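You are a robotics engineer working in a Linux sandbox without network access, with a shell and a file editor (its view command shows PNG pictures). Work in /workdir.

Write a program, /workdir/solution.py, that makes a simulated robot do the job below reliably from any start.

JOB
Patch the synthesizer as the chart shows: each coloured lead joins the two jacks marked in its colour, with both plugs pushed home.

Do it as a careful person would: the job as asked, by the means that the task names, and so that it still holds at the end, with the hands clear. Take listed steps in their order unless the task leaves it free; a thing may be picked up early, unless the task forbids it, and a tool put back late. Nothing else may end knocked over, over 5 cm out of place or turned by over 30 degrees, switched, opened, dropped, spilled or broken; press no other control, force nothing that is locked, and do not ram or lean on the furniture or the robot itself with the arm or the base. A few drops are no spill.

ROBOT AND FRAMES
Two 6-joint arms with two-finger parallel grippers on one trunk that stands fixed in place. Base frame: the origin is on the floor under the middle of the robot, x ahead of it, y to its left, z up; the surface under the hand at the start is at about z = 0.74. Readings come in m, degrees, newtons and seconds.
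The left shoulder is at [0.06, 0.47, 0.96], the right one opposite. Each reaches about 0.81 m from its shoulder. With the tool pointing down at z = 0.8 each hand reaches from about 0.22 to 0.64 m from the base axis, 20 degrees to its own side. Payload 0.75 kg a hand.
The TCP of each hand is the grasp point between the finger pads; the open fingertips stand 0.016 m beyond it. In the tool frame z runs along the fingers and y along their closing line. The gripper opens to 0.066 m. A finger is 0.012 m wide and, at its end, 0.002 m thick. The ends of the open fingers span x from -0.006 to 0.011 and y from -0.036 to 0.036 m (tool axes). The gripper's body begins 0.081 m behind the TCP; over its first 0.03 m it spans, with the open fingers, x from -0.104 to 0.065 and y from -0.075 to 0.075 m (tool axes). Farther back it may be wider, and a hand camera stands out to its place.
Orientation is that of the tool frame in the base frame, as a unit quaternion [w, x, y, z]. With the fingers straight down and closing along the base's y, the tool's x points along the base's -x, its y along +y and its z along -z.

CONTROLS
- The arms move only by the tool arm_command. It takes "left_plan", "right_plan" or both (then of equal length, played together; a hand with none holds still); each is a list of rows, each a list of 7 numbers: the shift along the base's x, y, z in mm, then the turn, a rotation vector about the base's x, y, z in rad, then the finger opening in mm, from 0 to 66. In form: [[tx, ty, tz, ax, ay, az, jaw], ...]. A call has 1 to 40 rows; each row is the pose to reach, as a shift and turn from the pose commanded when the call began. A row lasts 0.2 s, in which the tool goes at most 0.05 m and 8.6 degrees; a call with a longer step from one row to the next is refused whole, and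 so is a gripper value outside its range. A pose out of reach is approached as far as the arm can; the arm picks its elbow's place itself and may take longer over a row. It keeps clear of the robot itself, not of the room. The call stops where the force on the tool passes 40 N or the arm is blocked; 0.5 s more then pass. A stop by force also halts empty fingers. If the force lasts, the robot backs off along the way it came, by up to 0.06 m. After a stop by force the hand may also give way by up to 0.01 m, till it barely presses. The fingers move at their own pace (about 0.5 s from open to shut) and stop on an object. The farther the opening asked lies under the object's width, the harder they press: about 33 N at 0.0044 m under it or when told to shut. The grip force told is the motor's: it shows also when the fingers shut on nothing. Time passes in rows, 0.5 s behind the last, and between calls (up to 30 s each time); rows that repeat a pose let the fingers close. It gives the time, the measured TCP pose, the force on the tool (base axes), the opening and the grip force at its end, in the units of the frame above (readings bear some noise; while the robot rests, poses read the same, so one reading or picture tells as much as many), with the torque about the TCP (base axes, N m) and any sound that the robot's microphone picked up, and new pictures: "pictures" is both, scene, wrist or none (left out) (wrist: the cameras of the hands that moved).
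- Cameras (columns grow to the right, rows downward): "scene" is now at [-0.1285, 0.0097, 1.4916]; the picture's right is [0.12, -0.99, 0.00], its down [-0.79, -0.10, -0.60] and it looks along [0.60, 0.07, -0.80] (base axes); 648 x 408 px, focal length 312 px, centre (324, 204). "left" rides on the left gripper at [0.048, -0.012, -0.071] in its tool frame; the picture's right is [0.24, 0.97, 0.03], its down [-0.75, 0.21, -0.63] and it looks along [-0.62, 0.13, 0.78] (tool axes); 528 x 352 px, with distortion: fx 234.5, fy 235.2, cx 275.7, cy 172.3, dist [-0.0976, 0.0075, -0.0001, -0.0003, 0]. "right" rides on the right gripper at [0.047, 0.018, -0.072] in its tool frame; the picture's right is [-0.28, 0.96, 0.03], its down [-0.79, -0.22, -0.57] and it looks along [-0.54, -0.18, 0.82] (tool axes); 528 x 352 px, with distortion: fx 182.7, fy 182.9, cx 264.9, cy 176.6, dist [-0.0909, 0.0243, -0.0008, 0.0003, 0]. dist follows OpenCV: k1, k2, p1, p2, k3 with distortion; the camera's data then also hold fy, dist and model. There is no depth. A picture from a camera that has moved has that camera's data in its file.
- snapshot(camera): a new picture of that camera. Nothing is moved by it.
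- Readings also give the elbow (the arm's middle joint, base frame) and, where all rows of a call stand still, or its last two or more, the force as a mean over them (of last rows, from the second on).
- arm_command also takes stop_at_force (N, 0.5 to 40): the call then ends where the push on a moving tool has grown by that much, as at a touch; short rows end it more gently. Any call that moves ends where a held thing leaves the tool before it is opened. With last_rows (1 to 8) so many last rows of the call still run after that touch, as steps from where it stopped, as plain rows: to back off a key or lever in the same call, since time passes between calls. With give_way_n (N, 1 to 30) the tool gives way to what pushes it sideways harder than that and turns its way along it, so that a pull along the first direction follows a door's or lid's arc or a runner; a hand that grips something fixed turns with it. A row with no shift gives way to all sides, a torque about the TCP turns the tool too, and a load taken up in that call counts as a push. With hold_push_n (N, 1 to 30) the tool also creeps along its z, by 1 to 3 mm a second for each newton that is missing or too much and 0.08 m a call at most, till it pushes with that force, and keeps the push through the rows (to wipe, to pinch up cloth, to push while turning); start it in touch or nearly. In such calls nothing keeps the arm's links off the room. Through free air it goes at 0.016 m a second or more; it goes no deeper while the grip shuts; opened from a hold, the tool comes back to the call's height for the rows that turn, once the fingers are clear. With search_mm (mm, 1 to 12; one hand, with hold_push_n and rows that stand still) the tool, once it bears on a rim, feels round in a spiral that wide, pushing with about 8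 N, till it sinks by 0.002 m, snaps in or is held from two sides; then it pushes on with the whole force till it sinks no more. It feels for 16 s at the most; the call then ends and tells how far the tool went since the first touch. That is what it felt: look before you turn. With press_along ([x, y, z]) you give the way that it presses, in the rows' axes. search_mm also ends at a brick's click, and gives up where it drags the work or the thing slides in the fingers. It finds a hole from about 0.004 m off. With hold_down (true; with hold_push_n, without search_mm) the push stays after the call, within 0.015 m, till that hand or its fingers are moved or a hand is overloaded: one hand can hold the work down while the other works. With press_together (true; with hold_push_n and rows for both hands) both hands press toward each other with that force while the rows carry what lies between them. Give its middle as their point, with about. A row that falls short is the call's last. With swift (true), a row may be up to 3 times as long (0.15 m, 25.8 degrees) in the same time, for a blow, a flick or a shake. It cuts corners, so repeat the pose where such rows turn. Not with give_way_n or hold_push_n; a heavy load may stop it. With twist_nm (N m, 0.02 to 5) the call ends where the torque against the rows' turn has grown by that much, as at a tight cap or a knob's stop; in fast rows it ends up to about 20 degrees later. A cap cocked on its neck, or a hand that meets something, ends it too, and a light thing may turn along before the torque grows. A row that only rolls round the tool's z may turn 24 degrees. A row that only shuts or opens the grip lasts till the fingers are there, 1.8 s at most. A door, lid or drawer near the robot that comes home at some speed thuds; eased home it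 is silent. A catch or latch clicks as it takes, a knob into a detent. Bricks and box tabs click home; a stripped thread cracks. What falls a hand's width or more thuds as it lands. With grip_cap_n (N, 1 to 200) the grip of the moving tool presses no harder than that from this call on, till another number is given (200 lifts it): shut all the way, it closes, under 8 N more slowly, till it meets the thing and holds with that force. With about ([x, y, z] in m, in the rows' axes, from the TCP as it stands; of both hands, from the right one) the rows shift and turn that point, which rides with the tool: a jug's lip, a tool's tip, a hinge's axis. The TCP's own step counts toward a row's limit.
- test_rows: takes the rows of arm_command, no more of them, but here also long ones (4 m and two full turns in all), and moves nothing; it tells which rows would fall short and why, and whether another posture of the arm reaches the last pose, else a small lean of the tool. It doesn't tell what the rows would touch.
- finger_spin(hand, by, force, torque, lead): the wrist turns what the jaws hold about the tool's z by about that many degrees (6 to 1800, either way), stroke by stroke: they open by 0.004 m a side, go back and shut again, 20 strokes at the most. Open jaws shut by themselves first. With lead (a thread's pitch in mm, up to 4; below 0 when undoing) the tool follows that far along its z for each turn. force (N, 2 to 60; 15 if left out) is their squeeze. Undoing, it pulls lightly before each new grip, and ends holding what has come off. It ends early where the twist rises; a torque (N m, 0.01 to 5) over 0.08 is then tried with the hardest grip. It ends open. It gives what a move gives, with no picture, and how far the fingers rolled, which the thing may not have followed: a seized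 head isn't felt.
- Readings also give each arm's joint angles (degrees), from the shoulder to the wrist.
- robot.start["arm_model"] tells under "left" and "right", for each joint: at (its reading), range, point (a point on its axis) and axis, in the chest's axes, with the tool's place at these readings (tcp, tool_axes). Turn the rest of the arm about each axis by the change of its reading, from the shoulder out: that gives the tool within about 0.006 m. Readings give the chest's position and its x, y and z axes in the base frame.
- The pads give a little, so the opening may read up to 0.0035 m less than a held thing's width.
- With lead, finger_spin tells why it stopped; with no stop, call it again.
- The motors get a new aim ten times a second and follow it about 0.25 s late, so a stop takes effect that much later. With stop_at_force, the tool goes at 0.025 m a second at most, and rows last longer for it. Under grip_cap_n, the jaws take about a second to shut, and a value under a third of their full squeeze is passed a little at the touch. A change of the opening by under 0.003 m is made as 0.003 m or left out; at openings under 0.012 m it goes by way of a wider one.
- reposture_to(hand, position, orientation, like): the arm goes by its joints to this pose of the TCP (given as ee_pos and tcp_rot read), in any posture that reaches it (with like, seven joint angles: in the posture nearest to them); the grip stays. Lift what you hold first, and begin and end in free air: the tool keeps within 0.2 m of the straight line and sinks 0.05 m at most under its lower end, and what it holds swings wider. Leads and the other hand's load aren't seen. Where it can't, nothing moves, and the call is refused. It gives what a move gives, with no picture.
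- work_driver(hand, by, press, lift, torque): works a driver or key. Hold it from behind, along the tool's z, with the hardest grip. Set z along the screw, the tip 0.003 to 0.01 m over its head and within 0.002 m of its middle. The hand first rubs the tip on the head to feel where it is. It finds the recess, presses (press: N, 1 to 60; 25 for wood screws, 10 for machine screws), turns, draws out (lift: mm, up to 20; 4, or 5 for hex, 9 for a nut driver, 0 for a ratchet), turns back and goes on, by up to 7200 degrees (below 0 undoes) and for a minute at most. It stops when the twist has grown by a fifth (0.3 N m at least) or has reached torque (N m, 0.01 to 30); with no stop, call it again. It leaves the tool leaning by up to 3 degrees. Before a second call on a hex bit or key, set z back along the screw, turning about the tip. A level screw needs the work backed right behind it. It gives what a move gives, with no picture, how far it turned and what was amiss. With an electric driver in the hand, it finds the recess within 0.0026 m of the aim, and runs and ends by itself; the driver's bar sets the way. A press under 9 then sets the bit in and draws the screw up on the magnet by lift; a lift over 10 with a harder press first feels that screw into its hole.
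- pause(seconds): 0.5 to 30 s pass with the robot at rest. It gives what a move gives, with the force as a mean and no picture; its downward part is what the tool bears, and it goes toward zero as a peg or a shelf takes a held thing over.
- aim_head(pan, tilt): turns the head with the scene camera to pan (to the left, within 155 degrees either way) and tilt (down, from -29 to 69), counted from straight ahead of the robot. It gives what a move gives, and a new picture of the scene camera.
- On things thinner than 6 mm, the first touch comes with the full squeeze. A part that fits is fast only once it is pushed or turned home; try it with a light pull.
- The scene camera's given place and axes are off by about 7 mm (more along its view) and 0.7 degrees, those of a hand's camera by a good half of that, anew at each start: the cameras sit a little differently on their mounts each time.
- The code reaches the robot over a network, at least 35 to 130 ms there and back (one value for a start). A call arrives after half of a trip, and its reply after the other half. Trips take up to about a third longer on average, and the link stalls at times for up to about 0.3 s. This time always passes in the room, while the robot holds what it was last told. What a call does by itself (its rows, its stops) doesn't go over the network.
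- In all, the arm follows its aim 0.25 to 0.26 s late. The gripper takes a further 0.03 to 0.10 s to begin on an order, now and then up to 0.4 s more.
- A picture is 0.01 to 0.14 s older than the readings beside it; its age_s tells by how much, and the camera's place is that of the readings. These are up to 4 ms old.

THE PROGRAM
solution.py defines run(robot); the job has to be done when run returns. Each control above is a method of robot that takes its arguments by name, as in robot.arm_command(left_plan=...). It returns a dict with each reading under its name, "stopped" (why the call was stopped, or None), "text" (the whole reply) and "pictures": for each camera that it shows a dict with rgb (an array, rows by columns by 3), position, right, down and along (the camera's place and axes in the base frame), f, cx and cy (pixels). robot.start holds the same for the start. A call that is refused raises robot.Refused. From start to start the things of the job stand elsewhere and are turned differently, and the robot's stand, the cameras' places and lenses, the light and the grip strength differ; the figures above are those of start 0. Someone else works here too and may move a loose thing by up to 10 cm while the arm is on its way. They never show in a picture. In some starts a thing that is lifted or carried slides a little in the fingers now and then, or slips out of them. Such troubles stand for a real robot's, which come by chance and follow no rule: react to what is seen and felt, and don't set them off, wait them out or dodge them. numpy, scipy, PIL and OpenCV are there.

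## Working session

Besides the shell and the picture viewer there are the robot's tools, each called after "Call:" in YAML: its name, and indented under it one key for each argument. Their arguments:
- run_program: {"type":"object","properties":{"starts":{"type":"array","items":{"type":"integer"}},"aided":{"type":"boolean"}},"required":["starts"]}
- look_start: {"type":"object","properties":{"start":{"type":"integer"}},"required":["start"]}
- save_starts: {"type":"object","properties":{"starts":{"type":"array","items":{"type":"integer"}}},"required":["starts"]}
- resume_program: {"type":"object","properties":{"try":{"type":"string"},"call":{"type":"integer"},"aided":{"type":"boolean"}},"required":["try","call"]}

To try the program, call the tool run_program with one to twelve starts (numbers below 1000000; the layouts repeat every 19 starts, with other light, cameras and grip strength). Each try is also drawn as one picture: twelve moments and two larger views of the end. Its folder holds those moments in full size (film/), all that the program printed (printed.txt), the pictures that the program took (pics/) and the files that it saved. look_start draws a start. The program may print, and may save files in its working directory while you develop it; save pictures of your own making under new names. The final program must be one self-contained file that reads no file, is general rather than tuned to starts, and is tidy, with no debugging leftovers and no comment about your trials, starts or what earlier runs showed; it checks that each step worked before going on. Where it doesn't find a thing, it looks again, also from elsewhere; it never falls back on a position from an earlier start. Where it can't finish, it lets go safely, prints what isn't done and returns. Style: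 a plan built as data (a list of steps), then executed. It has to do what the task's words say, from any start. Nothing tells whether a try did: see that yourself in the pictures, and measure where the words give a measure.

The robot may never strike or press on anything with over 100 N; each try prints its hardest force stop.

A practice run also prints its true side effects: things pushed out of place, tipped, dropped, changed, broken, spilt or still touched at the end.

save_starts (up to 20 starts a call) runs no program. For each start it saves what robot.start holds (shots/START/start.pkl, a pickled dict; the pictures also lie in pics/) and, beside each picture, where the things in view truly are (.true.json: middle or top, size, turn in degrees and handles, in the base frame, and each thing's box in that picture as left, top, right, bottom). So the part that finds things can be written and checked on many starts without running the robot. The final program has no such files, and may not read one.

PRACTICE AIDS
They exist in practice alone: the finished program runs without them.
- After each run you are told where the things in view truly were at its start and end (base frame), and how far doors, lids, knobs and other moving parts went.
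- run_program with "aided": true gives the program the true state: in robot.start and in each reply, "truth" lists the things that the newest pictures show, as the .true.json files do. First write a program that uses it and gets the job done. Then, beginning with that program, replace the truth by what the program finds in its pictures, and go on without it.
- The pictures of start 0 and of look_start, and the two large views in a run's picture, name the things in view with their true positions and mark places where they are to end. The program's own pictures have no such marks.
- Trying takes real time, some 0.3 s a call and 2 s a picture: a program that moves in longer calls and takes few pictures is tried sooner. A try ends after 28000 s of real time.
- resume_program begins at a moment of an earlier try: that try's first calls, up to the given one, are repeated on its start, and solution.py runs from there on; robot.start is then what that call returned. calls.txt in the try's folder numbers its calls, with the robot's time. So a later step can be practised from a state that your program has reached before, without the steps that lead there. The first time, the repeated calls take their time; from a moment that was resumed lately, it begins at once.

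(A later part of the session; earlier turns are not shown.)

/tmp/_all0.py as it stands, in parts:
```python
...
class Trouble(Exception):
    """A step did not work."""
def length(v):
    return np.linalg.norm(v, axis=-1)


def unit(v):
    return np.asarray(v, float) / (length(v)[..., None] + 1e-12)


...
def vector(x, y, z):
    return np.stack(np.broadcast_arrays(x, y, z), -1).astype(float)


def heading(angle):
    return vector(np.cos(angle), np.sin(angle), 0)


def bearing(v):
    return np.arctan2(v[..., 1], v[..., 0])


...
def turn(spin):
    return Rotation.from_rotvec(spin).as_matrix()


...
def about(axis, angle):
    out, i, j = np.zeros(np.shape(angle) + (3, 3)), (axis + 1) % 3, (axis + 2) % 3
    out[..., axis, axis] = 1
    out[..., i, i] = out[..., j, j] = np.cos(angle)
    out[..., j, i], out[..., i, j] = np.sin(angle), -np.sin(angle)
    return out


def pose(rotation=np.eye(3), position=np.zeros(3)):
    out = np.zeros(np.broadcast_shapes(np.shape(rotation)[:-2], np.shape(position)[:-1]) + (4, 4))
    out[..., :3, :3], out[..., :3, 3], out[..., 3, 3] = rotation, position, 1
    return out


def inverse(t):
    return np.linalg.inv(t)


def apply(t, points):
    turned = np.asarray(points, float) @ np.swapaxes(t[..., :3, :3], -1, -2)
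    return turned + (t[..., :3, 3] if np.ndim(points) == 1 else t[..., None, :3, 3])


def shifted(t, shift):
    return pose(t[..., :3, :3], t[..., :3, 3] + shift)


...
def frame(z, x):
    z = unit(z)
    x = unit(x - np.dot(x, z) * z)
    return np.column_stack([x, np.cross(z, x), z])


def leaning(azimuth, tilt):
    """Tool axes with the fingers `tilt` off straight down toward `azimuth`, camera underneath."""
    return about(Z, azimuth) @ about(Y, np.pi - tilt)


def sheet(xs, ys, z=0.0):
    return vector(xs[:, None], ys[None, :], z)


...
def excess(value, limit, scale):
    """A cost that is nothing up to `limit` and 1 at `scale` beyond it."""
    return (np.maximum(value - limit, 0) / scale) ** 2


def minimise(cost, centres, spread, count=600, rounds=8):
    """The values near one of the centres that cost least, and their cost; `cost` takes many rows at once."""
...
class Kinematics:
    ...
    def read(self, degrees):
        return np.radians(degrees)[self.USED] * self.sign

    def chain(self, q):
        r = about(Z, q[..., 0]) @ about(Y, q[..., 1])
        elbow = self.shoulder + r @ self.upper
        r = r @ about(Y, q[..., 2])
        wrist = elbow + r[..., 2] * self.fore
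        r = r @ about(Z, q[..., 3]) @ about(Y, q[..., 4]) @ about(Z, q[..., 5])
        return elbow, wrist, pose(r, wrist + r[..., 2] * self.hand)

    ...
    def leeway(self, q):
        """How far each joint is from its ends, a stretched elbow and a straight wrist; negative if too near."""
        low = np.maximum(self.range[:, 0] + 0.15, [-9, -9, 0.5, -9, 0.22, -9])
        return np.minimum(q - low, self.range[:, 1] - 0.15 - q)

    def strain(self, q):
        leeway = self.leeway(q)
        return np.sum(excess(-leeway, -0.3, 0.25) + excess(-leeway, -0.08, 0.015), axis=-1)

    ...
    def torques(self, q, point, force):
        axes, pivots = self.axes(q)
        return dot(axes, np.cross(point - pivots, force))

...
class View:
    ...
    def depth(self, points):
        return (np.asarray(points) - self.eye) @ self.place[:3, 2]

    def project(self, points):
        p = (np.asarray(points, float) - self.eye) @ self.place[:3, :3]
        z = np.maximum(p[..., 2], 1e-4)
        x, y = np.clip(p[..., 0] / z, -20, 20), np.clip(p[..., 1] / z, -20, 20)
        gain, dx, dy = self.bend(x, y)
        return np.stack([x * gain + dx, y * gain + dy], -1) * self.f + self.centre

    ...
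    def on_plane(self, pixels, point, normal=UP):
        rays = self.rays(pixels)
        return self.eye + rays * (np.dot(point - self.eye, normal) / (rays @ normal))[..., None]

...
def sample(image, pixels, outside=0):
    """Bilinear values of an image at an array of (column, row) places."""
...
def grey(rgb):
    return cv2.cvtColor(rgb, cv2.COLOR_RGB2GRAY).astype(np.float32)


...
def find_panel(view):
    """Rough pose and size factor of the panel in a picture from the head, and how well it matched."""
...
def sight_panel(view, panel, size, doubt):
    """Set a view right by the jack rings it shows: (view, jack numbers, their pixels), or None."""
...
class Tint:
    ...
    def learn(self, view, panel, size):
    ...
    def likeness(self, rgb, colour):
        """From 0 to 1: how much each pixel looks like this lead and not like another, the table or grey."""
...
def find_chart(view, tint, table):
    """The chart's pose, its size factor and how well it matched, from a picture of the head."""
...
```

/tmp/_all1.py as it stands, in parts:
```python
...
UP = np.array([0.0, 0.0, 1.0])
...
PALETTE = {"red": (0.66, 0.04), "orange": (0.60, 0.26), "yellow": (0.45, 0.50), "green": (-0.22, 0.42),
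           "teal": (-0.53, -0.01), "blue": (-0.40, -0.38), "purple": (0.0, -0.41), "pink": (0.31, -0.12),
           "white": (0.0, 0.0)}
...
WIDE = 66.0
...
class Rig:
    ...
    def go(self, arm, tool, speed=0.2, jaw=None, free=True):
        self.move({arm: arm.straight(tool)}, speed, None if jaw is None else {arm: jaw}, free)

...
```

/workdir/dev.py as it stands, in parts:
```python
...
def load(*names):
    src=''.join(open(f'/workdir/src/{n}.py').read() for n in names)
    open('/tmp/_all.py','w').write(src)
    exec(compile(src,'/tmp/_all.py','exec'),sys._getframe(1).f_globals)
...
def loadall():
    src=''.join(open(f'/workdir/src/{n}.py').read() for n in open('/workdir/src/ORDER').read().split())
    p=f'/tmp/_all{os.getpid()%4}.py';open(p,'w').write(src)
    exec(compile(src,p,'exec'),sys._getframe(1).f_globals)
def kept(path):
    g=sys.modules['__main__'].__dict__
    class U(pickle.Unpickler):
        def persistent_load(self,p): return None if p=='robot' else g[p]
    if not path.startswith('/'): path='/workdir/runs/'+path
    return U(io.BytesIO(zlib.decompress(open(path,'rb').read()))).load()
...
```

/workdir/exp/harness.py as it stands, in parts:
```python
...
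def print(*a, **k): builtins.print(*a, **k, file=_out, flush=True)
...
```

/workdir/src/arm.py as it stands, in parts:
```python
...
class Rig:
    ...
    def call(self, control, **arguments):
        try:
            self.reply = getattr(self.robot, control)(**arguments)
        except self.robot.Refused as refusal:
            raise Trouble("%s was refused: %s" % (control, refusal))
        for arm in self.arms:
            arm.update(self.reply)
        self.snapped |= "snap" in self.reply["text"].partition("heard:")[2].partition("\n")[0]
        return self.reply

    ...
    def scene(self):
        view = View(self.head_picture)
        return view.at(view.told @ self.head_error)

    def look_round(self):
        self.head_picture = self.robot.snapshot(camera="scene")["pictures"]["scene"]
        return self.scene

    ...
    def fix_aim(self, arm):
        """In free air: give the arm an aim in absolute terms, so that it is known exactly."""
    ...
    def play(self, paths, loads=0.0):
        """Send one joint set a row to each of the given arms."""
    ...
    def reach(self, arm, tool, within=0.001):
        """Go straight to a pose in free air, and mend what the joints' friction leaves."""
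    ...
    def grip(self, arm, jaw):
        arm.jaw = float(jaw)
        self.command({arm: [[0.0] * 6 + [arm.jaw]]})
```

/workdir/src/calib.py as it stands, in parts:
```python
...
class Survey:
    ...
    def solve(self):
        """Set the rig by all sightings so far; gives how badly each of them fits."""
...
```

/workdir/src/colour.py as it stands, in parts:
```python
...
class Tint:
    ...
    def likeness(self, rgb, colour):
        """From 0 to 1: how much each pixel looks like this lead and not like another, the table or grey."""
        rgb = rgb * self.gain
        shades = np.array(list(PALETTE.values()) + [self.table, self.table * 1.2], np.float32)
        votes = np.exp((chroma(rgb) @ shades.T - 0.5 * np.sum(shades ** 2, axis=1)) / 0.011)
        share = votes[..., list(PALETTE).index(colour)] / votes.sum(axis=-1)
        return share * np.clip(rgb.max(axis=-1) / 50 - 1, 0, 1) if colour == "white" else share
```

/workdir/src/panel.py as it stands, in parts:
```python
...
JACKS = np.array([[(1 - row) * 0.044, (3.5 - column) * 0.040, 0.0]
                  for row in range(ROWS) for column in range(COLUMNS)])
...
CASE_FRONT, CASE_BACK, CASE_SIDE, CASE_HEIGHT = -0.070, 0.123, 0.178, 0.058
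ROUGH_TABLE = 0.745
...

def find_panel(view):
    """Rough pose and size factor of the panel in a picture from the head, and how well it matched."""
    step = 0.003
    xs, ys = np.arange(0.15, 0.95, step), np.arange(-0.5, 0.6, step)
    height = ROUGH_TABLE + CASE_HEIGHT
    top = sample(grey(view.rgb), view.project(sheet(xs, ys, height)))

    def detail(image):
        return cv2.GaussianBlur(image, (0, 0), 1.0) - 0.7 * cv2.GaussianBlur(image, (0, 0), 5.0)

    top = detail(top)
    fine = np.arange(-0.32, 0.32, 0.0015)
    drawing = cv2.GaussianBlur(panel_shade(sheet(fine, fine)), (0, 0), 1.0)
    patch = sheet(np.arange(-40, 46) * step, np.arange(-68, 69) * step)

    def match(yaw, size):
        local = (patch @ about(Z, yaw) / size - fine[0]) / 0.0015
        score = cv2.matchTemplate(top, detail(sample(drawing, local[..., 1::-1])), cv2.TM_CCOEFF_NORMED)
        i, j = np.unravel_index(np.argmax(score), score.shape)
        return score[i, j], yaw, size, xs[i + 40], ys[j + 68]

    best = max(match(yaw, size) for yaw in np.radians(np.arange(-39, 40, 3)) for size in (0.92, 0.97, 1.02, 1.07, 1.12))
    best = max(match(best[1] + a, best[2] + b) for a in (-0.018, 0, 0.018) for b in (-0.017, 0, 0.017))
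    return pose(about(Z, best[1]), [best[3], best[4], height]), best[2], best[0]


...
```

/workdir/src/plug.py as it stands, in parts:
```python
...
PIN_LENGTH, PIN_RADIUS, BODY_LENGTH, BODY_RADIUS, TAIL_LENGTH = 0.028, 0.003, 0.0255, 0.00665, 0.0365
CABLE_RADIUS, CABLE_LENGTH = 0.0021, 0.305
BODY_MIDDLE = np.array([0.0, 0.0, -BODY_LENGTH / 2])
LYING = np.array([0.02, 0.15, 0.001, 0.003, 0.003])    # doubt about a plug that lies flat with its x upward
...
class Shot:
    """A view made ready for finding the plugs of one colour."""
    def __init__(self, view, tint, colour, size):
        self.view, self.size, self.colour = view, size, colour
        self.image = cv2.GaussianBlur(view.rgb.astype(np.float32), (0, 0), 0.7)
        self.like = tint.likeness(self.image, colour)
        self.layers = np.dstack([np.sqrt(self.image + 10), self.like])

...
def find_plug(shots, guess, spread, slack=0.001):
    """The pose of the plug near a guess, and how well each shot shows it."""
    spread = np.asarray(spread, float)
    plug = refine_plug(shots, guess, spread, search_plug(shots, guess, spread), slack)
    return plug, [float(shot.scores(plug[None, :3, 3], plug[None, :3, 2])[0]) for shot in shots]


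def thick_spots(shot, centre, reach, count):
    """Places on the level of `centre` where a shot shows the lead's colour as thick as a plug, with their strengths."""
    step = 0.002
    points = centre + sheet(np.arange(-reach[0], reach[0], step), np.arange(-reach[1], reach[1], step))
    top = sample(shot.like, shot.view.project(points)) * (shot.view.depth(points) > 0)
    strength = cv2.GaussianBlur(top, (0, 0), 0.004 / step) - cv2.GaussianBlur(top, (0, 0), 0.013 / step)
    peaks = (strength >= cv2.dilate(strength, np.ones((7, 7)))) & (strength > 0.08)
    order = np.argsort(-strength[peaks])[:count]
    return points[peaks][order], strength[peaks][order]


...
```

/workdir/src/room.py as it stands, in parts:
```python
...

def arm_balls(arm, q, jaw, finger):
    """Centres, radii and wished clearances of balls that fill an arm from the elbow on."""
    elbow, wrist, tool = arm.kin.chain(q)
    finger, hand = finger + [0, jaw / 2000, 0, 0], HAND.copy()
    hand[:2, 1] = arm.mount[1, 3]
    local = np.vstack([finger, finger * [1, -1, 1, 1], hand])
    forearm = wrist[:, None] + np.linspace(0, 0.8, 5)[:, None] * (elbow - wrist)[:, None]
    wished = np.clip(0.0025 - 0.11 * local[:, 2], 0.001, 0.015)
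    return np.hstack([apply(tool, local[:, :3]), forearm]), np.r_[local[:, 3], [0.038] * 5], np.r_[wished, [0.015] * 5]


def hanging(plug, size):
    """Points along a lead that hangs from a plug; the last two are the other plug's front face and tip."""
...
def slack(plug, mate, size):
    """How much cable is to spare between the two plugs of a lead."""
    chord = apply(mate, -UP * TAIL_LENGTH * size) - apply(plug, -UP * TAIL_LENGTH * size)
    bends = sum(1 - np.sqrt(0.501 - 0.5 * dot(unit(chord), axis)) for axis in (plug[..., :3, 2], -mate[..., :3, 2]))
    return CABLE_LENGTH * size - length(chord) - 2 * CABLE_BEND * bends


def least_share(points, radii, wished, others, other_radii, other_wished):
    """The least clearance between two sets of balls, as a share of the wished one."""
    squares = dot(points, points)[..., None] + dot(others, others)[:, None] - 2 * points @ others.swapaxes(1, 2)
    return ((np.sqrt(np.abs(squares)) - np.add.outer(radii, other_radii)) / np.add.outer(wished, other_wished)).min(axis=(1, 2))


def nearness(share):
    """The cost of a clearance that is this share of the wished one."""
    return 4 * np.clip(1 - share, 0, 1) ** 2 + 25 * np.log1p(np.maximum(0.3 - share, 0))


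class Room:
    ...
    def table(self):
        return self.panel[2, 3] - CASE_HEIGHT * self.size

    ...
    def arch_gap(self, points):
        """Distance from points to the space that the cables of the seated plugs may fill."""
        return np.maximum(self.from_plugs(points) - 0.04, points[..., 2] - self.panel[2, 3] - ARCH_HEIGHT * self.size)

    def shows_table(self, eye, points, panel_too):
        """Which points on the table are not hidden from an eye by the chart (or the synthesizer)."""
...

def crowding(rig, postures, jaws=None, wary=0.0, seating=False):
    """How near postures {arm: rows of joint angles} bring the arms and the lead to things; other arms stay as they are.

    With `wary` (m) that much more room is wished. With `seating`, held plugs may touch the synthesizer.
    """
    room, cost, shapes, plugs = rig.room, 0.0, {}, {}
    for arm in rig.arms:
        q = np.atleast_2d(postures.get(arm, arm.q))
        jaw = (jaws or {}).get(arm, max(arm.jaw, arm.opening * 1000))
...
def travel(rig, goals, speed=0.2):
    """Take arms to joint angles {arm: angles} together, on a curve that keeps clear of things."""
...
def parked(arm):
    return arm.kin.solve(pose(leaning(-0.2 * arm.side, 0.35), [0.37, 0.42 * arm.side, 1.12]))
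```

```bash
cd /workdir && python - <<'E'
def sub(p,a,b):
    p='/workdir/src/'+p+'.py';s=open(p).read();assert s.count(a)==1,(p,a,s.count(a));open(p,'w').write(s.replace(a,b))
sub('arm','''"snap" in self.reply["text"].partition("heard:")[2].partition("\\n")[0]''','''"snap" in str(self.reply.get("heard"))''')
sub('panel','def find_panel(view):','def find_panel(view, height=ROUGH_TABLE + CASE_HEIGHT, sizes=(0.92, 0.97, 1.02, 1.07, 1.12)):')
sub('panel','''    height = ROUGH_TABLE + CASE_HEIGHT
''','')
sub('panel','for size in (0.92, 0.97, 1.02, 1.07, 1.12))\n    best','for size in sizes)\n    best')
sub('colour','''        share = votes[..., list(PALETTE).index(colour)] / votes.sum(axis=-1)
''','''        mine = votes[..., list(PALETTE).index(colour)] if colour else votes[..., :len(PALETTE)].sum(axis=-1)
        share = mine / votes.sum(axis=-1)
''')
sub('colour','how much each pixel looks like this lead and not like another, the table or grey.','how much each pixel looks like this lead (None: any lead) and not like another or the table.')
s=open('/workdir/src/plug.py').read();s=s[:s.index('\n\ndef thick_spots')];open('/workdir/src/plug.py','w').write(s)
E
cat > ed.py <<'E'
def sub(p,a,b):
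    p='/workdir/'+(p if '/' in p else 'src/'+p)+'.py';s=open(p).read();assert s.count(a)==1,(p,a,s.count(a));open(p,'w').write(s.replace(a,b))
def func(p,name,new):
    "replace a top-level def/class or a method by new text"
    import re
    p='/workdir/'+(p if '/' in p else 'src/'+p)+'.py';s=open(p).read()
    m=list(re.finditer(r'^( *)(def|class) '+name+r'\b',s,re.M));assert len(m)==1,(name,len(m));m=m[0]
    e=re.compile(r'\n+(?=\n {0,%d}\S)'%len(m.group(1))).search(s,m.end())
    end=e.start() if e else len(s.rstrip('\n'))
    open(p,'w').write(s[:m.start()]+new.strip('\n')+s[end:] if new else s[:m.start()].rstrip('\n')+s[end:])
E
cat > src/pick.py <<'E'


# ---------------------------------------------------------------------------------------------- picking a plug up

# Ways to hold a plug: where along it, how far beyond the TCP, the opening before (mm) and the width held.
Hold = namedtuple("Hold", "station depth jaw width")
BY_PIN = Hold(0.020, 0.011, 38.0, 2 * PIN_RADIUS)      # to hand it over
BY_BODY = Hold(-0.013, 0.010, 28.0, 2 * BODY_RADIUS)   # crosswise, as it is lifted from the table
READY = Hold(-0.016, 0.009, 28.0, 2 * BODY_RADIUS)     # along the fingers, to plug it in
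Pick = namedtuple("Pick", "cost arm hold plug flat tool")
SCAN_SPOTS = [(x, y * side) for x, y in ((0.04, 0.28), (-0.12, 0.28), (0.2, 0.3), (0.0, 0.09), (-0.13, 0.09), (0.16, 0.1))
              for side in (1, -1)]


def grasp(plug, hold, slant, short=0.0):
    """The tool pose for a hold from the plug's x side, fingers `slant` off its axis, stopping `short` of it."""
    axes = about(Y, -slant)
    return plug @ pose(axes, vector(short, 0, hold.station) - axes @ [0.002, 0, hold.depth])


def in_hand(arm, plug):
    """A plug's pose in the tool's frame, rolled as grasp() has it."""
    local = inverse(arm.tool) @ plug
    return pose(frame(local[:3, 2], np.cross([0, 1, 0], local[:3, 2])), local[:3, 3])


def grips(arm, hold, size):
    return -0.0032 < arm.opening - hold.width * size < 0.0015


def close_on(rig, arm, hold, plug):
    """Shut the fingers on a plug, which draws it into their middle plane."""
    rig.grip(arm, 0)
    if not grips(arm, hold, rig.room.size):
        rig.grip(arm, hold.jaw)
        raise Trouble("the %s hand missed the plug" % arm.hand)
    local = inverse(arm.tool) @ plug
    axes = about(Y, np.arctan2(local[0, 2], local[2, 2]))
    arm.hold, arm.held = hold, pose(axes, apply(local, UP * hold.station) * [1, 0, 1] - axes[:, 2] * hold.station)


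def let_go(rig, arm, jaw):
    arm.hold = None
    rig.grip(arm, jaw)


def overlook(rig):
    """Take the arms aside and see from the head where the synthesizer and the chart are now."""
    room = rig.room
    travel(rig, {arm: parked(arm) for arm in rig.arms})
    view = rig.look_round()
    panel, _, score = find_panel(view, room.panel[2, 3], [room.size])
    if score > 0.35 and length(apply(panel, JACKS) - apply(room.panel, JACKS)).max() > 0.01:
        room.panel = panel
    seen = sight_panel(view, room.panel, room.size, (0.01, 0.01))
    if seen and len(seen[1]) >= 6:
        was, now = room.jacks[seen[1]], view.on_plane(seen[2], room.panel[:3, 3])
        arms, others = was - was.mean(axis=0), now - now.mean(axis=0)
        spin = about(Z, np.cross(arms, others)[:, 2].sum() / dot(arms, others).sum())
        room.panel = pose(spin, now.mean(axis=0) - spin @ was.mean(axis=0)) @ room.panel
    chart, size, score = find_chart(view, rig.head_tint, room.table)
    if score > 0.45:
        room.chart, room.chart_size = chart, size


def thick_spots(room, shot, centre, reach, off_panel=False):
    """Places as high as a lying plug where a shot shows the lead's colour as thick as a plug, the plainest first."""
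    step = 0.002
    points = centre * LEVEL + sheet(np.arange(-reach[0], reach[0], step), np.arange(-reach[1], reach[1], step),
                                    room.table + BODY_RADIUS * room.size)
    top = sample(shot.like, shot.view.project(points)) * (shot.view.depth(points) > 0)
    strength = cv2.GaussianBlur(top, (0, 0), 0.004 / step) - cv2.GaussianBlur(top, (0, 0), 0.013 / step)
    strength *= room.shows_table(shot.view.eye, points, off_panel)
    if room.anchor is not None:
        strength *= length(np.cross(unit(points - shot.view.eye), apply(room.home(room.anchor), BODY_MIDDLE) - shot.view.eye)) > 0.014
    peaks = (strength >= cv2.dilate(strength, np.ones((7, 7)))) & (strength > 0.22)
    return points[peaks][np.argsort(-strength[peaks])]


def loose_plugs(room, shots, centre):
    """The plugs that the shots show near a place, as [(pose, lies flat on the table, score)], best first."""
    dice, found = np.random.default_rng(0), []

    def fitted(middles, axes, spread):
        points = middles + axes * BODY_LENGTH * 0.55
        best = np.argmax(np.mean([shot.scores(points, axes) for shot in shots], axis=0))
        plug, scores = find_plug(shots, pose(frame(axes[best], UP), points[best]), spread)
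        return plug, float(np.mean(scores))

    for shot in shots:
        for spot in thick_spots(room, shot, centre, (0.13, 0.13), shot.colour == "white" and room.gap(centre) > 0.012)[:6]:
            sight = unit(shot.view.eye - spot)
            if any(length(np.cross(apply(plug, BODY_MIDDLE) - spot, sight)) < 0.006 for plug, _, score in found if score > 0.6):
                continue
            plug, score = fitted(spot + dice.normal(size=(500, 3)) * LEVEL * 0.004, heading(dice.uniform(0, 7, 500)), LYING)
            found.append((plug, True, score))
            if score < 0.7:
                middles = spot + sight / sight[2] * dice.uniform(0, 0.13, (4000, 1))
                plug, other = fitted(middles, unit(dice.normal(size=(4000, 3))), [0.2, 0.2, 0.004, 0.004, 0.004])
                if other > score + 0.1:
                    found[-1] = plug, False, other
    found.sort(key=lambda entry: -entry[2])
    return [entry for i, entry in enumerate(found) if entry[2] > 0.45 and all(
        length(apply(entry[0], BODY_MIDDLE) - apply(better[0], BODY_MIDDLE)) > 0.011 for better in found[:i])]


def view_spot(rig, arm, spot, colour, aside):
    """A close shot of a place, from `aside` (rad) of the line to the arm's shoulder."""
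    outward = bearing(spot - arm.kin.shoulder)
    eye = spot + 0.19 * unit(UP - 0.42 * heading(outward + aside))

    def tools(v):
        axes = turn(v[..., :3] * LEVEL) @ leaning(v[..., 2], 0)
        return pose(axes, spot - axes[..., 2] * v[..., 3:])

    def cost(v):
        return (crowding(rig, {arm: arm.kin.solve(tools(v))}, wary=0.02) + (v[:, 2] - outward) ** 2
                + (length(apply(tools(v), arm.mount[:3, 3]) - eye) / 0.025) ** 2)

    arm.jaw = WIDE
    travel(rig, {arm: arm.kin.solve(tools(feasible(cost, [0, 0, outward, 0.115], [0.25, 0.25, 0.4, 0.015], 200)))})
    return rig.shot(arm, colour)


def feasible(cost, centres, spread, count=600, rounds=8):
    values, least = minimise(cost, centres, spread, count, rounds)
    if least > 60:
        raise Trouble("no posture of the arms was found")
    return values


def plan_pick(rig, arm, hold, plug, flat, shots):
    """The best way for an arm to take a loose plug."""
    width, jaw = hold.width * rig.room.size, 1000 * hold.width + 10
    clutter = [(shot.view, shot.tint.likeness(shot.image, None)) for shot in shots]
    beside = np.outer([-1, 1], width / 2 + np.array([0.0025, 0.005, 0.008])).ravel()
    tread = sheet(np.linspace(-0.004, 0.01, 5), beside, hold.depth + 0.002).reshape(-1, 3)

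    def tools(v):
        slant, roll, twist, along, short = v.T
        pivot = UP * hold.station
        return grasp(plug @ pose(about(Z, roll) @ about(X, twist), pivot + vector(0, 0, along)) @ pose(position=-pivot), hold, slant, short)

    def cost(v):
        tool, above = tools(v), tools(v + [0, 0, 0, 0, 0.045])
        litter = np.min([sample(image, view.project(apply(tool, tread)), 1) for view, image in clutter], axis=0)
        return (crowding(rig, {arm: arm.kin.solve(tool)}, {arm: jaw}) + 0.5 * crowding(rig, {arm: arm.kin.solve(above)}, {arm: hold.jaw})
                + 15 * litter.mean(axis=1) + np.sum(((v - [1.4, 0, 0, 0, 0]) / [0.45, 0.15, 0.3, 0.003, 0.0015]) ** 2, axis=1))

    values, least = minimise(cost, [1.4, 0, 0, 0, 0], [0.4, 0.15, 0.3, 0.002, 0.001], 300)
    return Pick(least, arm, hold, plug, flat, tools(values))


def search_lead(rig, colour, worker):
    """Look for a loose plug of a lead, first where the head sees its colour, and choose how to take it."""
    room, best, seen = rig.room, None, []
    shot = Shot(rig.scene, rig.head_tint, colour, room.size)
    spots = list(thick_spots(room, shot, vector(0.53, 0, 0), (0.34, 0.6), colour == "white")[:4])
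    for number, spot in enumerate(spots + [apply(room.panel, vector(x, y, 0.007 - CASE_HEIGHT)) for x, y in SCAN_SPOTS]):
        if best and best.cost < (8 if number < len(spots) else 40):
            break
        on_top = rig.scene.on_plane(rig.scene.project(spot), room.panel[:3, 3]) if number < len(spots) else spot + UP * CASE_HEIGHT
        spot = on_top if room.gap(on_top) < 0.008 else spot
        if any(length(spot - other) < 0.05 for other in seen):
            continue
        seen.append(spot)
        looker = min(rig.arms, key=lambda arm: length(spot - arm.kin.shoulder))
        if length(rig.other(looker).tool[:3, 3] - spot) < 0.35:
            travel(rig, {rig.other(looker): parked(rig.other(looker))})
        shots = [view_spot(rig, looker, spot, colour, aside) for aside in (-0.8, 0.8)]
        for plug, flat, score in loose_plugs(room, shots, spot)[:2]:
            for arm in rig.arms:
                if length(plug[:3, 3] - arm.kin.shoulder) < 0.78:
                    pick = plan_pick(rig, arm, BY_BODY if arm is worker else BY_PIN, plug, flat, shots)
                    pick = pick._replace(cost=pick.cost + excess(-score, -0.8, 0.08) + 2 * (arm is worker))
                    best = pick if best is None or pick.cost < best.cost else best
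    if best is None or best.cost > 80:
        raise Trouble("no %s plug was found that can be picked up" % colour)
    return best


def pick_up(rig, colour, worker):
    """Lift a loose plug of a lead: the working hand takes its body, the other hand its pin."""
    overlook(rig)
    _, arm, hold, plug, flat, tool = search_lead(rig, colour, worker)
    if length(rig.other(arm).tool[:3, 3] - plug[:3, 3]) < 0.35:
        travel(rig, {rig.other(arm): parked(rig.other(arm))})
    relative, away = inverse(plug) @ tool, unit(np.cross(tool[:3, 1], plug[:3, 2]))
    arm.jaw = hold.jaw + 6
    travel(rig, {arm: arm.kin.solve(shifted(tool, away * 0.045))})
    for short in (0.03, 0.014):
        rig.go(arm, shifted(plug @ relative, away * short))
        plug, scores = find_plug([rig.shot(arm, colour)], plug, [0.02, 0.05, 0.0007, 0.002, 0.002])
        if scores[0] < 0.4:
            raise Trouble("the %s plug is no longer where it was seen" % colour)
    arm.jaw = 1000 * hold.width + 10
    rig.go(arm, shifted(plug @ relative, away * 0.012))
    rig.go(arm, plug @ relative, speed=0.03, free=False)
    close_on(rig, arm, hold, plug)
    rig.go(arm, shifted(arm.tool, away * 0.045))
E
cat > src/hand.py <<'E'


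# ---------------------------------------------------------------------------------------------- from hand to hand

PIN_SLANT = 1.25


def upright(values):
    """Plug poses from place, lean about x and y, and the heading of the hand that holds it."""
    return pose(turn(values[..., 3:6] * LEVEL) @ leaning(values[..., 5], 0), values[..., :3])


def rolled(plug, angle):
    return plug @ pose(about(Z, -angle))


def holding(arm, plug):
    """Joint angles that bring the held plug to a pose."""
    return arm.kin.solve(plug @ inverse(arm.held))


def droop(room, plug):
    """How plainly the cable leaves a plug away from the hand on its x side, from -1 to 1."""
    pull = -UP if room.anchor is None else unit(unit((room.jacks[room.anchor] - plug[..., :3, 3]) * LEVEL) * 0.5 - UP)
    return -dot(pull, plug[..., :3, 0])


def over_edge(room, points):
    """The cost of holding a lead so near the table's front edge that it might fall beyond it."""
    return excess(-apply(inverse(room.panel), points)[..., 0], 0.04, 0.04) + excess(-points[..., 0], -0.38, 0.04)


def take(rig, arm, colour, hold, slant, plug, spread):
    """Close in on a plug in the air, looking on the way, and shut the fingers on it."""
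    for short in (0.05, 0.022):
        rig.go(arm, grasp(plug, hold, slant, short))
        for _ in range(8):
            before = plug
            plug, scores = find_plug([rig.shot(arm, colour)], plug, spread)
            if scores[0] < 0.45:
                raise Trouble("the %s hand does not see the %s plug" % (arm.hand, colour))
            spread = np.minimum(spread, [0.08, 0.08, 0.005, 0.005, 0.005])
            if length(plug[:3, 3] - before[:3, 3]) < (0.008 if short > 0.03 else 0.002):
                break
            rig.call("pause", seconds=0.5)
    rig.go(arm, grasp(plug, hold, slant, 0.015), grasp(plug, hold, slant), speed=0.04)
    close_on(rig, arm, hold, plug)


def plan_meeting(rig, giver, hold, slant):
    """Where a hand takes a plug over: the plug's pose as the giver holds it, as the taker will, and the slant."""
    room, taker = rig.room, rig.other(giver)
    freedom = 0.02 if hold is READY else 0.25

    def cost(v):
        given = upright(v)
        taken = rolled(given, v[:, 6] - v[:, 5])
        postures = {giver: holding(giver, given), taker: taker.kin.solve(grasp(taken, hold, v[:, 7]))}
        before = {giver: postures[giver], taker: taker.kin.solve(grasp(taken, hold, v[:, 7], 0.06))}
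        total = (crowding(rig, postures, {giver: 1000 * giver.hold.width + 10, taker: hold.jaw}) + taker.kin.strain(before[taker])
                 + giver.kin.strain(holding(giver, given @ pose(position=[0.04, 0, 0]))) + ((v[:, 7] - slant) / freedom) ** 2
                 + excess(-droop(room, given), -0.1, 0.1) + excess(-droop(room, taken), -0.15, 0.1) * (hold is READY)
                 + excess(np.cos(v[:, 6] - v[:, 5]), -0.3, 0.15) + excess(-np.cos(v[:, 6] - v[:, 5]), 0.8, 0.2) * (hold is READY)
                 + dot(v[:, 3:5], v[:, 3:5]) * (hold is READY))
        if room.anchor is None:
            return total + over_edge(room, v[:, :3]) + 3 * v[:, 2]
        return total + excess(slack(given, room.home(room.anchor), room.size), 0.06, 0.03)

    place = [0.4, 0.1 * taker.side, 1.2] if room.anchor is None else room.jacks[room.anchor] + [-0.13, 0, 0.14]
    leans = [(0, 0.2)] if hold is READY else [(0, 0.3), (0, 1.2), (0.8 * giver.side, 0.5)]
    values = feasible(cost, [[*place, *lean, -giver.side * a, giver.side * (2.1 - a), slant] for lean in leans for a in (0.6, 1.4)],
                      [0.05, 0.06, 0.03, 0.2, 0.2, 0.4, 0.4, freedom], 800, 14)
    return upright(values), rolled(upright(values), values[6] - values[5]), values[7]


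def hand_over(rig, giver, colour, hold, slant):
    """Pass the plug that one hand holds to the other hand."""
    taker = rig.other(giver)
    given, taken, slant = plan_meeting(rig, giver, hold, slant)
    taker.jaw = hold.jaw
    travel(rig, {giver: holding(giver, given), taker: taker.kin.solve(grasp(taken, hold, slant, 0.065))}, 0.15)
    take(rig, taker, colour, hold, slant, taken, [0.2, 0.2, 0.006, 0.006, 0.006])
    let_go(rig, giver, 1000 * giver.hold.width + 10)
    rig.go(giver, shifted(giver.tool, given[:3, 0] * 0.025))
    giver.jaw = WIDE if hold is READY else giver.jaw
    rig.go(giver, shifted(giver.tool, given[:3, 0] * 0.015))
    if hold is READY:
        shots = [rig.shot(taker, colour), rig.shot(giver, colour)]
        taker.held = in_hand(taker, find_plug(shots, taker.tool @ taker.held, [0.07, 0.03, 0.003, 0.001, 0.003])[0])


def plan_catch(rig, worker):
    """Where the other hand takes the dangling plug: the held plug's pose, the dangling one's, and the slant."""
    room, helper = rig.room, rig.other(worker)
    now = worker.tool @ worker.held

    def dangling(v):
        return pose(leaning(v[..., 6], 0), hanging(upright(v), room.size)[..., -2, :])

    def cost(v):
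        postures = {worker: holding(worker, upright(v)), helper: helper.kin.solve(grasp(dangling(v), BY_PIN, v[:, 7]))}
        return (crowding(rig, postures, {helper: BY_PIN.jaw}) + helper.kin.strain(helper.kin.solve(grasp(dangling(v), BY_PIN, v[:, 7], 0.07)))
                + excess(-droop(room, upright(v)), -0.15, 0.1) + over_edge(room, v[:, :3])
                + ((v[:, 7] - PIN_SLANT) / 0.15) ** 2 + (length(v[:, :3] - now[:3, 3]) / 0.1) ** 2)

    values = feasible(cost, [[*now[:3, 3], 0, 0.2, bearing(-now[:3, 0]), worker.side * a, PIN_SLANT] for a in (0.5, 1.5)],
                      [0.03, 0.04, 0.03, 0.15, 0.15, 0.3, 0.3, 0.1], 600, 12)
    return upright(values), dangling(values), values[7]


def catch_other_end(rig, worker, colour):
    """While the working hand holds one plug up, the other hand takes the dangling one by its pin."""
    helper = rig.other(worker)
    held, dangling, slant = plan_catch(rig, worker)
    helper.jaw = BY_PIN.jaw
    travel(rig, {worker: holding(worker, held), helper: helper.kin.solve(grasp(dangling, BY_PIN, slant, 0.075))}, 0.15)
    take(rig, helper, colour, BY_PIN, slant, dangling, [0.12, 0.12, 0.018, 0.018, 0.012])
E
cat > src/seat.py <<'E'


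# ---------------------------------------------------------------------------------------------- plugging in

def plan_seating(rig, arm, jack, side, held=None):
    """The heading and slant with which an arm best plugs into a jack, so that the cable falls toward `side`."""
    room = rig.room

    def cost(v):
        home = room.home(jack, v[:, 0])
        tool = grasp(home, READY, v[:, 1]) if held is None else home @ inverse(held)
        return (arm_crowding(room, arm, arm.kin.solve(tool), 22) + arm.kin.strain(arm.kin.solve(shifted(tool, UP * 0.1)))
                + ((v[:, 0] - side) / 0.8) ** 2 + ((v[:, 1] - 0.4) / 0.15) ** 2)

    return minimise(cost, [bearing(room.jacks[jack] - arm.kin.shoulder), 0.4], [0.7, 0.12], 200, 5)


def take_aim(rig, arm, colour):
    """See the held plug and the jacks anew; gives what turns the arm's own idea of a pose into the true one."""
    shot = rig.shot(arm, colour)
    plug, scores = find_plug([shot], arm.tool @ arm.held, [0.015, 0.02, 0.0015, 0.001, 0.0015])
    if scores[0] < 0.6 or length(in_hand(arm, plug)[:3, 3] - arm.held[:3, 3]) > 0.002:
        plug, scores = find_plug([shot], arm.tool @ arm.held, [0.12, 0.03, 0.004, 0.001, 0.005])
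    if scores[0] > 0.4:
        arm.held = in_hand(arm, plug)
    seen = sight_panel(shot.view, rig.room.panel, rig.room.size, (0.005, 0.003))
    if seen is None:
        raise Trouble("the %s camera does not see the jacks" % arm.hand)
    return seen[0].place @ inverse(shot.view.place)


def press(rig, arm, tool, jack, newtons, rocking):
    """Push the held plug down with that force, rocking it about the jack, and ease off again."""
    place = rig.room.jacks[jack]
    shares = np.r_[np.linspace(0.2, 1, 5), np.ones(12 if rocking else 3), 0.75, 0.5, 0.25, 0]
    leans = rocking * heading(np.arange(len(shares)) * 0.8) * (shares[:, None] == 1)
    path = arm.kin.solve(pose(turn(leans), place) @ shifted(tool, -place))
    rig.play({arm: path}, np.outer(shares * newtons, arm.kin.torques(path[0], place, -UP)))


def plug_in(rig, arm, colour, jack, side):
    """Put the held plug into a jack and push it until it snaps home."""
    room = rig.room
    forward, slant = plan_seating(rig, arm, jack, side, arm.held)[0]
    home, pin, fix = room.home(jack, forward), PIN_LENGTH * room.size, pose()

    def over(height, aside=0.0):
        return inverse(fix) @ shifted(home, UP * (pin + height) + aside) @ inverse(arm.held)

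    helper = rig.other(arm)
    lay = 0.03 * heading(side) * (room.anchor is not None)
    high = next((q for q in (arm.kin.solve(over(h, lay * k)) for h, k in ((0.1, 1), (0.1, 0))) if arm.kin.leeway(q).min() > 0.05), arm.kin.solve(over(0.07)))
    travel(rig, {arm: high, helper: plan_waiting(rig, helper, home, high) if helper.hold else parked(helper)}, 0.15)
    for height in (0.05, 0.02, 0.006):
        rig.go(arm, over(height))
        fix = take_aim(rig, arm, colour)
    rig.snapped = False
    for attempt in range(8):
        aside = 0.002 * heading(forward + 2.4 * (attempt - 1)) * (attempt > 0)
        rig.reach(arm, over(0.003, aside))
        rig.go(arm, over(-0.011, aside), speed=0.02, free=False)
        if apply(fix @ arm.tool @ arm.held, UP * pin)[2] < home[2, 3] - 0.005:
            break
        rig.go(arm, over(0.008))
        fix = take_aim(rig, arm, colour)
    else:
        raise Trouble("the %s plug does not find its jack" % colour)
    for newtons, rocking, regrip in ((20, 0, False), (26, 0.03, False), (24, 0, True), (30, 0.03, False), (30, 0.04, True)):
        if regrip:
            let_go(rig, arm, 21)
            rig.go(arm, inverse(fix) @ grasp(shifted(home, UP * 0.004), READY, slant), speed=0.03, free=False)
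            close_on(rig, arm, READY, inverse(fix) @ shifted(home, UP * 0.004))
        press(rig, arm, over(-pin - 0.002), jack, newtons, rocking)
        if rig.snapped:
            break
    else:
        print("NOT SNAPPED", colour, jack)
    room.seated[jack] = colour
    room.anchor = jack if room.anchor is None else None
    let_go(rig, arm, 23)
    rig.go(arm, shifted(arm.tool, UP * 0.02), shifted(arm.tool, UP * 0.075 - heading(forward) * 0.025))


def plan_waiting(rig, helper, home, high):
    """Joint angles in which the other hand keeps the lead's second plug while the first goes home."""
    room, worker = rig.room, rig.other(helper)
    low = holding(worker, home)

    def cost(v):
        q = holding(helper, upright(v))
        return (crowding(rig, {worker: low, helper: q}, wary=0.03, seating=True) + 0.5 * crowding(rig, {worker: high, helper: q}, wary=0.03)
                + excess(-droop(room, upright(v)), -0.2, 0.15) + (length(v[:, :3] - place) / 0.08) ** 2)

    place = home[:3, 3] + [-0.08, 0.12 * helper.side, 0.14]
    return holding(helper, upright(feasible(cost, [[*place, 0.3 * helper.side, 0.3, -helper.side * a] for a in (0.6, 1.3)],
                                            [0.05, 0.05, 0.03, 0.3, 0.3, 0.4], 400, 10)))
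E
python - <<'E'
from ed import *
func('room','crowding','''
def arm_crowding(room, arm, q, jaw, wary=0.0):
    """How near rows of joint angles bring an arm to its limits and to things; `wary` (m) wishes more room."""
    points, radii, wished = arm_balls(arm, q, jaw, wary)
    gaps = np.minimum(room.gap(points), points[..., 2] - room.table) - radii
    bulk = slice(0 if wary else 2 * len(FINGER), None)
    return (arm.kin.strain(q) + nearness((gaps / (wished + wary)).min(axis=1))
            + excess((radii[bulk] - room.arch_gap(points[:, bulk])).max(axis=1), -wary / 2, 0.025))


def crowding(rig, postures, jaws=None, wary=0.0, fixed=None):
    """The same for postures {arm: joint angles}, with the lead and with the other arm, which stays (or is at `fixed`)."""
    room, cost, shapes, plugs = rig.room, 0.0, {}, {}
    for arm in rig.arms:
        q = np.atleast_2d(postures.get(arm, arm.q if fixed is None else fixed))
        jaw = (jaws or {}).get(arm, max(arm.jaw, arm.opening * 1000))
        points, radii, wished = arm_balls(arm, q, jaw, wary)
        shapes[arm] = points, radii, wished + 0.001 + wary / 2
        if arm.hold:
            plugs[arm] = arm.kin.forward(q) @ arm.held
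        if arm in postures:
            cost = cost + arm_crowding(room, arm, q, jaw, wary)
    if np.min(length(shapes[rig.arms[0]][0][:, 0] - shapes[rig.arms[1]][0][:, 0])) < 0.45:
        cost = cost + nearness(least_share(*shapes[rig.arms[0]], *shapes[rig.arms[1]]))
    ends = list(plugs.values()) + ([] if room.anchor is None else [room.home(room.anchor)])
    if len(ends) > 1:
        return cost + excess(-slack(ends[0], ends[1], room.size), -0.025, 0.02)
    for arm, plug in plugs.items():
        lead = hanging(plug, room.size)
        lead[..., 2] = np.maximum(lead[..., 2], room.table)
        gaps, cable = np.minimum(room.gap(lead), room.arch_gap(lead)).min(axis=1), lead[:, :None if wary else -3]
        cost = cost + (arm in postures) * np.log1p(excess(-gaps, -0.02 - wary / 2, 0.012))
        cost = cost + 0.3 * nearness(least_share(cable, [CABLE_RADIUS], [0.008], *shapes[rig.other(arm)]))
    return cost
''')
func('room','arm_balls','''
def arm_balls(arm, q, jaw, rough):
    """Centres, radii and wished clearances of balls that fill an arm from the elbow on; if rough, with its plug."""
    elbow, wrist, tool = arm.kin.chain(q)
    finger, hand = (ROUGH_FINGER if rough else FINGER) + [0, jaw / 2000, 0, 0], HAND.copy()
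    hand[:2, 1] = arm.mount[1, 3]
    local = np.vstack([finger, finger * [1, -1, 1, 1], hand])
    if rough and arm.hold:
        local = np.vstack([local, np.column_stack([apply(arm.held, PLUG_BALLS[:, :3]), PLUG_BALLS[:, 3]])])
    forearm = wrist[:, None] + np.linspace(0, 0.8, 5)[:, None] * (elbow - wrist)[:, None]
    wished = np.clip(0.0025 - 0.11 * local[:, 2], 0.001, 0.015)
    return np.hstack([apply(tool, local[:, :3]), forearm]), np.r_[local[:, 3], [0.038] * 5], np.r_[wished, [0.015] * 5]
''')
sub('seat','crowding(rig, {worker: low, helper: q}, wary=0.03, seating=True) + 0.5 * crowding(rig, {worker: high, helper: q}, wary=0.03)','crowding(rig, {helper: q}, wary=0.03, fixed=low) + 0.5 * crowding(rig, {helper: q}, wary=0.03, fixed=high)')
sub('plug','self.view, self.size, self.colour = view, size, colour','self.view, self.tint, self.size, self.colour = view, tint, size, colour')
E
cat > src/plan.py <<'E'


# ---------------------------------------------------------------------------------------------- the plan

Step = namedtuple("Step", "colour jacks side")    # join these jacks with this lead, its loop lying toward `side`


def loop_points(jacks):
    """Where on the panel the cable between two jacks comes down, and its heading: across them, toward the knobs."""
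    first, second = JACKS[list(jacks)]
    along = unit(second - first) * np.sign(second[1] - first[1] + 1e-6)
    across = np.cross(along, UP)
    angles = np.linspace(0.2, np.pi - 0.2, 30)[:, None]
    return (first + second) / 2 + along * np.cos(angles) * length(second - first) / 2 + across * np.sin(angles) * 0.11, bearing(across)


def make_plan(pairs):
    """The steps, in the order in which the cables lie least across jacks that are still to be used."""
    def cover(earlier, later):
        gaps = length(loop_points(pairs[earlier])[0][:, None] - JACKS[list(pairs[later])]).min(axis=0)
        return np.sum(np.exp(-gaps / 0.02))

    covers = {(a, b): cover(a, b) for a in pairs for b in pairs}
    orders = {frozenset(): (0.0, [])}
    for _ in pairs:
        longer = {}
        for done, (cost, order) in orders.items():
            for colour in pairs.keys() - done:
                option = cost + sum(covers[earlier, colour] for earlier in order), order + [colour]
                longer[done | {colour}] = min(option, longer.get(done | {colour}, option))
        orders = longer
    return [Step(colour, pairs[colour], float(loop_points(pairs[colour])[1])) for colour in orders[frozenset(pairs)][1]]


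def assign(rig, step):
    """The arm that does a step's plugging, and the jacks that are left, the one farther from it first."""
    room, jacks = rig.room, [jack for jack in step.jacks if jack not in rig.room.seated]
    side = bearing(room.panel[:3, 0]) + step.side
    worker = min(rig.arms, key=lambda arm: sum(plan_seating(rig, arm, jack, side)[1] for jack in jacks))
    forward = heading(plan_seating(rig, worker, jacks[0], side)[0][0])
    return worker, sorted(jacks, key=lambda jack: -dot(room.jacks[jack], forward)), side


def advance(rig, step):
    """Do the next thing that a step needs, going by what the hands hold."""
    worker, jacks, side = assign(rig, step)
    helper = rig.other(worker)
    if worker.hold is READY:
        if len(jacks) == 2 and not helper.hold:
            catch_other_end(rig, worker, step.colour)
        plug_in(rig, worker, step.colour, jacks[0], side)
    elif helper.hold is BY_PIN:
        hand_over(rig, helper, step.colour, READY, plan_seating(rig, worker, jacks[0], side)[0][1])
    elif worker.hold is BY_BODY:
        hand_over(rig, worker, step.colour, BY_PIN, PIN_SLANT)
    else:
        pick_up(rig, step.colour, worker)


def recover(rig):
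    """After a trouble: note what the hands still hold, and take them back into free air."""
    for arm in rig.arms:
        if arm.hold and not grips(arm, arm.hold, rig.room.size):
            let_go(rig, arm, 25)
        if arm.tool[2, 3] < rig.room.panel[2, 3] + 0.1:
            rig.go(arm, shifted(arm.tool, UP * 0.03 - arm.tool[:3, 2] * 0.03))
        rig.fix_aim(arm)


def carry_out(rig, step):
    troubles = 0
    while troubles < 4 and not all(jack in rig.room.seated for jack in step.jacks):
        try:
            advance(rig, step)
        except Trouble as trouble:
            print("TROUBLE", trouble)
            troubles += 1
            recover(rig)
    return troubles < 4
E
echo "kin cam panel colour chart plug arm room calib pick hand seat plan" > src/ORDER
cat >> dev.py <<'E'
def oldrig(s):
    "a rig from the survey checkpoints of run 008, in the new form"
    g=sys.modules['__main__'].__dict__
    rig,sv=kept(f'008_start{s}/state_95.bin')[:2]
    rig.arms=[rig.arms['left'],rig.arms['right']];room=rig.room=g['Room'](sv.__dict__['panel'],sv.__dict__['size'])
    v=kept(f'008_start{s}/keep_73_scene.bin');rig.head_picture=v.picture;rig.head_error=np.linalg.inv(v.told)@v.place
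    rig.head_tint=g['Tint']();rig.head_tint.learn(v,room.panel,room.size)
    room.chart,room.chart_size,_=g['find_chart'](v,rig.head_tint,room.table)
    for a,n in zip(rig.arms,('87_scanleft','92_scanright')):
        a.hold=a.held=None;a.tint=g['Tint']();a.tint.learn(kept(f'008_start{s}/keep_{n}.bin'),room.panel,room.size);a.reading=g['parked'](a)-a.offset
    return rig
PAIRS={'red': (0, 2), 'orange': (3, 8), 'yellow': (1, 10), 'green': (4, 18), 'teal': (11, 13), 'blue': (12, 19), 'purple': (5, 20), 'pink': (6, 21), 'white': (7, 22)}
E
cat > t2.py <<'E'
from dev import *; loadall(); import time,json
print([(s.colour,round(np.degrees(s.side))) for s in make_plan(PAIRS)])
for s in (0,2,3,5,6,8,11,14,15,16,23,37):
    rig=oldrig(s);room=rig.room;out=[]
    V={a:[kept(f) for f in glob.glob(f'/workdir/runs/008_start{s}/keep_*scan{a.hand}.bin')] for a in rig.arms}
    t0=time.time()
    for st in make_plan(PAIRS):
        c=st.colour;W,jacks,side=assign(rig,st)
        P=thick_spots(room,Shot(rig.scene,rig.head_tint,c,room.size),vector(.53,0,0),(.34,.6),c=='white')
        p=P[0];a=min(rig.arms,key=lambda a:length(p-a.kin.shoulder))
        vs=sorted(V[a],key=lambda v:-(sample(grey(v.rgb),v.project(p+sheet(np.arange(-.03,.04,.01),np.arange(-.03,.04,.01))))>70).mean()*3+length(v.eye-p))[:2]
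        shots=[Shot(v,a.tint,c,room.size) for v in vs]
        F=loose_plugs(room,shots,p)
        out.append('%s%s n%d '%(c[:2],W.hand[0].upper(),len(P))+' '.join('%d%s/%.0f'%(sc*100,'' if fl else '*',plan_pick(rig,a,BY_BODY if a is W else BY_PIN,pl,fl,shots).cost) for pl,fl,sc in F[:3])+' S%.0f'%max(plan_seating(rig,W,j,side)[1] for j in jacks))
        for j in jacks: room.seated[j]=c
    print(s,' | '.join(out),round(time.time()-t0))
E
python t2.py
```

```text
[('red', 0), ('orange', 20), ('yellow', -48), ('green', 48), ('blue', 48), ('purple', 66), ('teal', 0), ('pink', 66), ('white', 66)]
0 reL n2 71/0 54/0 S0 | orL n2 71/0 69/0 S0 | yeL n2 76/0 73/2 S0 | grL n2 82/6 77/5 S2 | blL n2 87/2 S1 | puL n2 78/5 77/2 S5 | teL n2 89/4 87/15 S0 | piR n7 69/1 67/1 S1 | whR n29 57/0 56/0 S0 12
2 reL n2 76/1 74/1 56/7 S0 | orL n4 55/0 50/0 S0 | yeL n2 90*/5 83/0 67/1 S1 | grL n2 95/1 89/7 66/5 S0 | blL n2 83/1 78/1 58/4 S0 | puL n4 81/8 81/5 57/12 S1 | teL n2 96/8 95/3 65*/19 S1 | piR n5 85/1 84/1 57/1 S1 | whR n28  S0 13
3 reL n2 47/4 S0 | orL n2 57/1 54/1 S1 | yeL n2 64/0 S1 | grL n2 91/2 89/3 S4 | blR n2 91/1 75/2 58/2 S1 | puR n2 90/3 85/3 56/1 S0 | teL n1 82/14 80/69 S2 | piR n4 82/1 S0 | whR n26 45/1 S0 12
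5 reL n2 71/0 68/1 S0 | orL n4 68/1 67/0 S0 | yeL n2 72/8 62*/10 S0 | grR n2 84/2 82/1 S0 | blR n2 83/1 69/1 S0 | puR n2 78/1 77/2 S0 | teR n2 65/1 55/24 S0 | piR n3 70/5 64/51 54*/1 S0 | whR n30 62/2 51/6 S0 14
6 reL n2 63/0 49/3 45/0 S0 | orL n2 45/0 S0 | yeL n3  S1 | grR n2 90/0 89/1 S1 | blR n1 47/8 45/59 S0 | puR n2 77/1 73/1 S0 | teL n2 80*/12 73*/62 S1 | piR n3 81/0 66/1 S0 | whR n25  S0 10
8 reL n2 80/2 74/3 S0 | orL n2 75/0 73/2 S0 | yeL n2 80/0 69/1 S0 | grL n2 93/0 91/1 S0 | blL n2 89/1 85/1 S0 | puR n2 80/3 70*/13 S0 | teL n2 84/1 S0 | piR n2 84/4 81/1 S0 | whR n22  S0 10
11 reL n2 92/2 66/19 66/6 S0 | orL n3 71*/0 63/1 58/1 S0 | yeL n1 80/3 54/45 S1 | grR n7 91/0 90/0 S0 | blR n2 61/0 51/1 46*/2 S0 | puR n2 92/1 91/2 S0 | teL n2 91/7 86/3 72*/13 S1 | piR n3 86/7 86/4 S0 | whR n24 89/0 S0 12
14 reL n2  S0 | orL n5 75/0 71/1 S1 | yeL n2 76/1 S0 | grR n2 93/1 91/0 S2 | blR n2 90/5 85/5 S0 | puR n2 76/2 67/3 S0 | teL n2 78/13 77/42 S2 | piR n2 68/1 67/3 S0 | whR n34 76/5 67/1 S0 11
15 reL n2 69/1 64/1 S0 | orL n2 73/1 73/1 S0 | yeL n2 83/1 76/1 S0 | grL n2 80/3 49/3 S0 | blL n2 82/1 S0 | puL n2 78/0 76/1 S0 | teL n2 87/2 81/4 S0 | piR n6 67/1 57/2 S0 | whR n30 64/0 62/0 S0 11
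16 reL n2  S0 | orL n2 66/1 66/2 S0 | yeL n2 83/6 82/2 S0 | grR n2 93/2 48/2 S1 | blR n2 88/3 85/4 S0 | puR n5 80/7 72/7 S0 | teR n2 90/2 89/3 S2 | piR n2 60/3 59/3 S0 | whR n14  S0 12
23 reL n2 51/0 S0 | orL n5 59/1 56/1 47/1 S1 | yeL n2 52/0 S1 | grR n2 83/2 70/2 61/1 S1 | blR n2 80/1 72/1 60/1 S0 | puR n2 80/2 72/7 S0 | teR n2 79/3 50*/797 45/309 S3 | piR n6 75/0 69/0 S0 | whR n33 82/1 71/1 S0 11
37 reL n2 81/2 76/2 S0 | orL n4 60/2 58/1 S0 | yeL n1 71/1 S0 | grL n2 90/2 89/2 S0 | blL n2 86/4 86/5 S0 | puL n2 70/22 65/196 S1 | teL n1 88/2 84/6 S0 | piL n2 66/2 S2 | whR n12  S2 11
```

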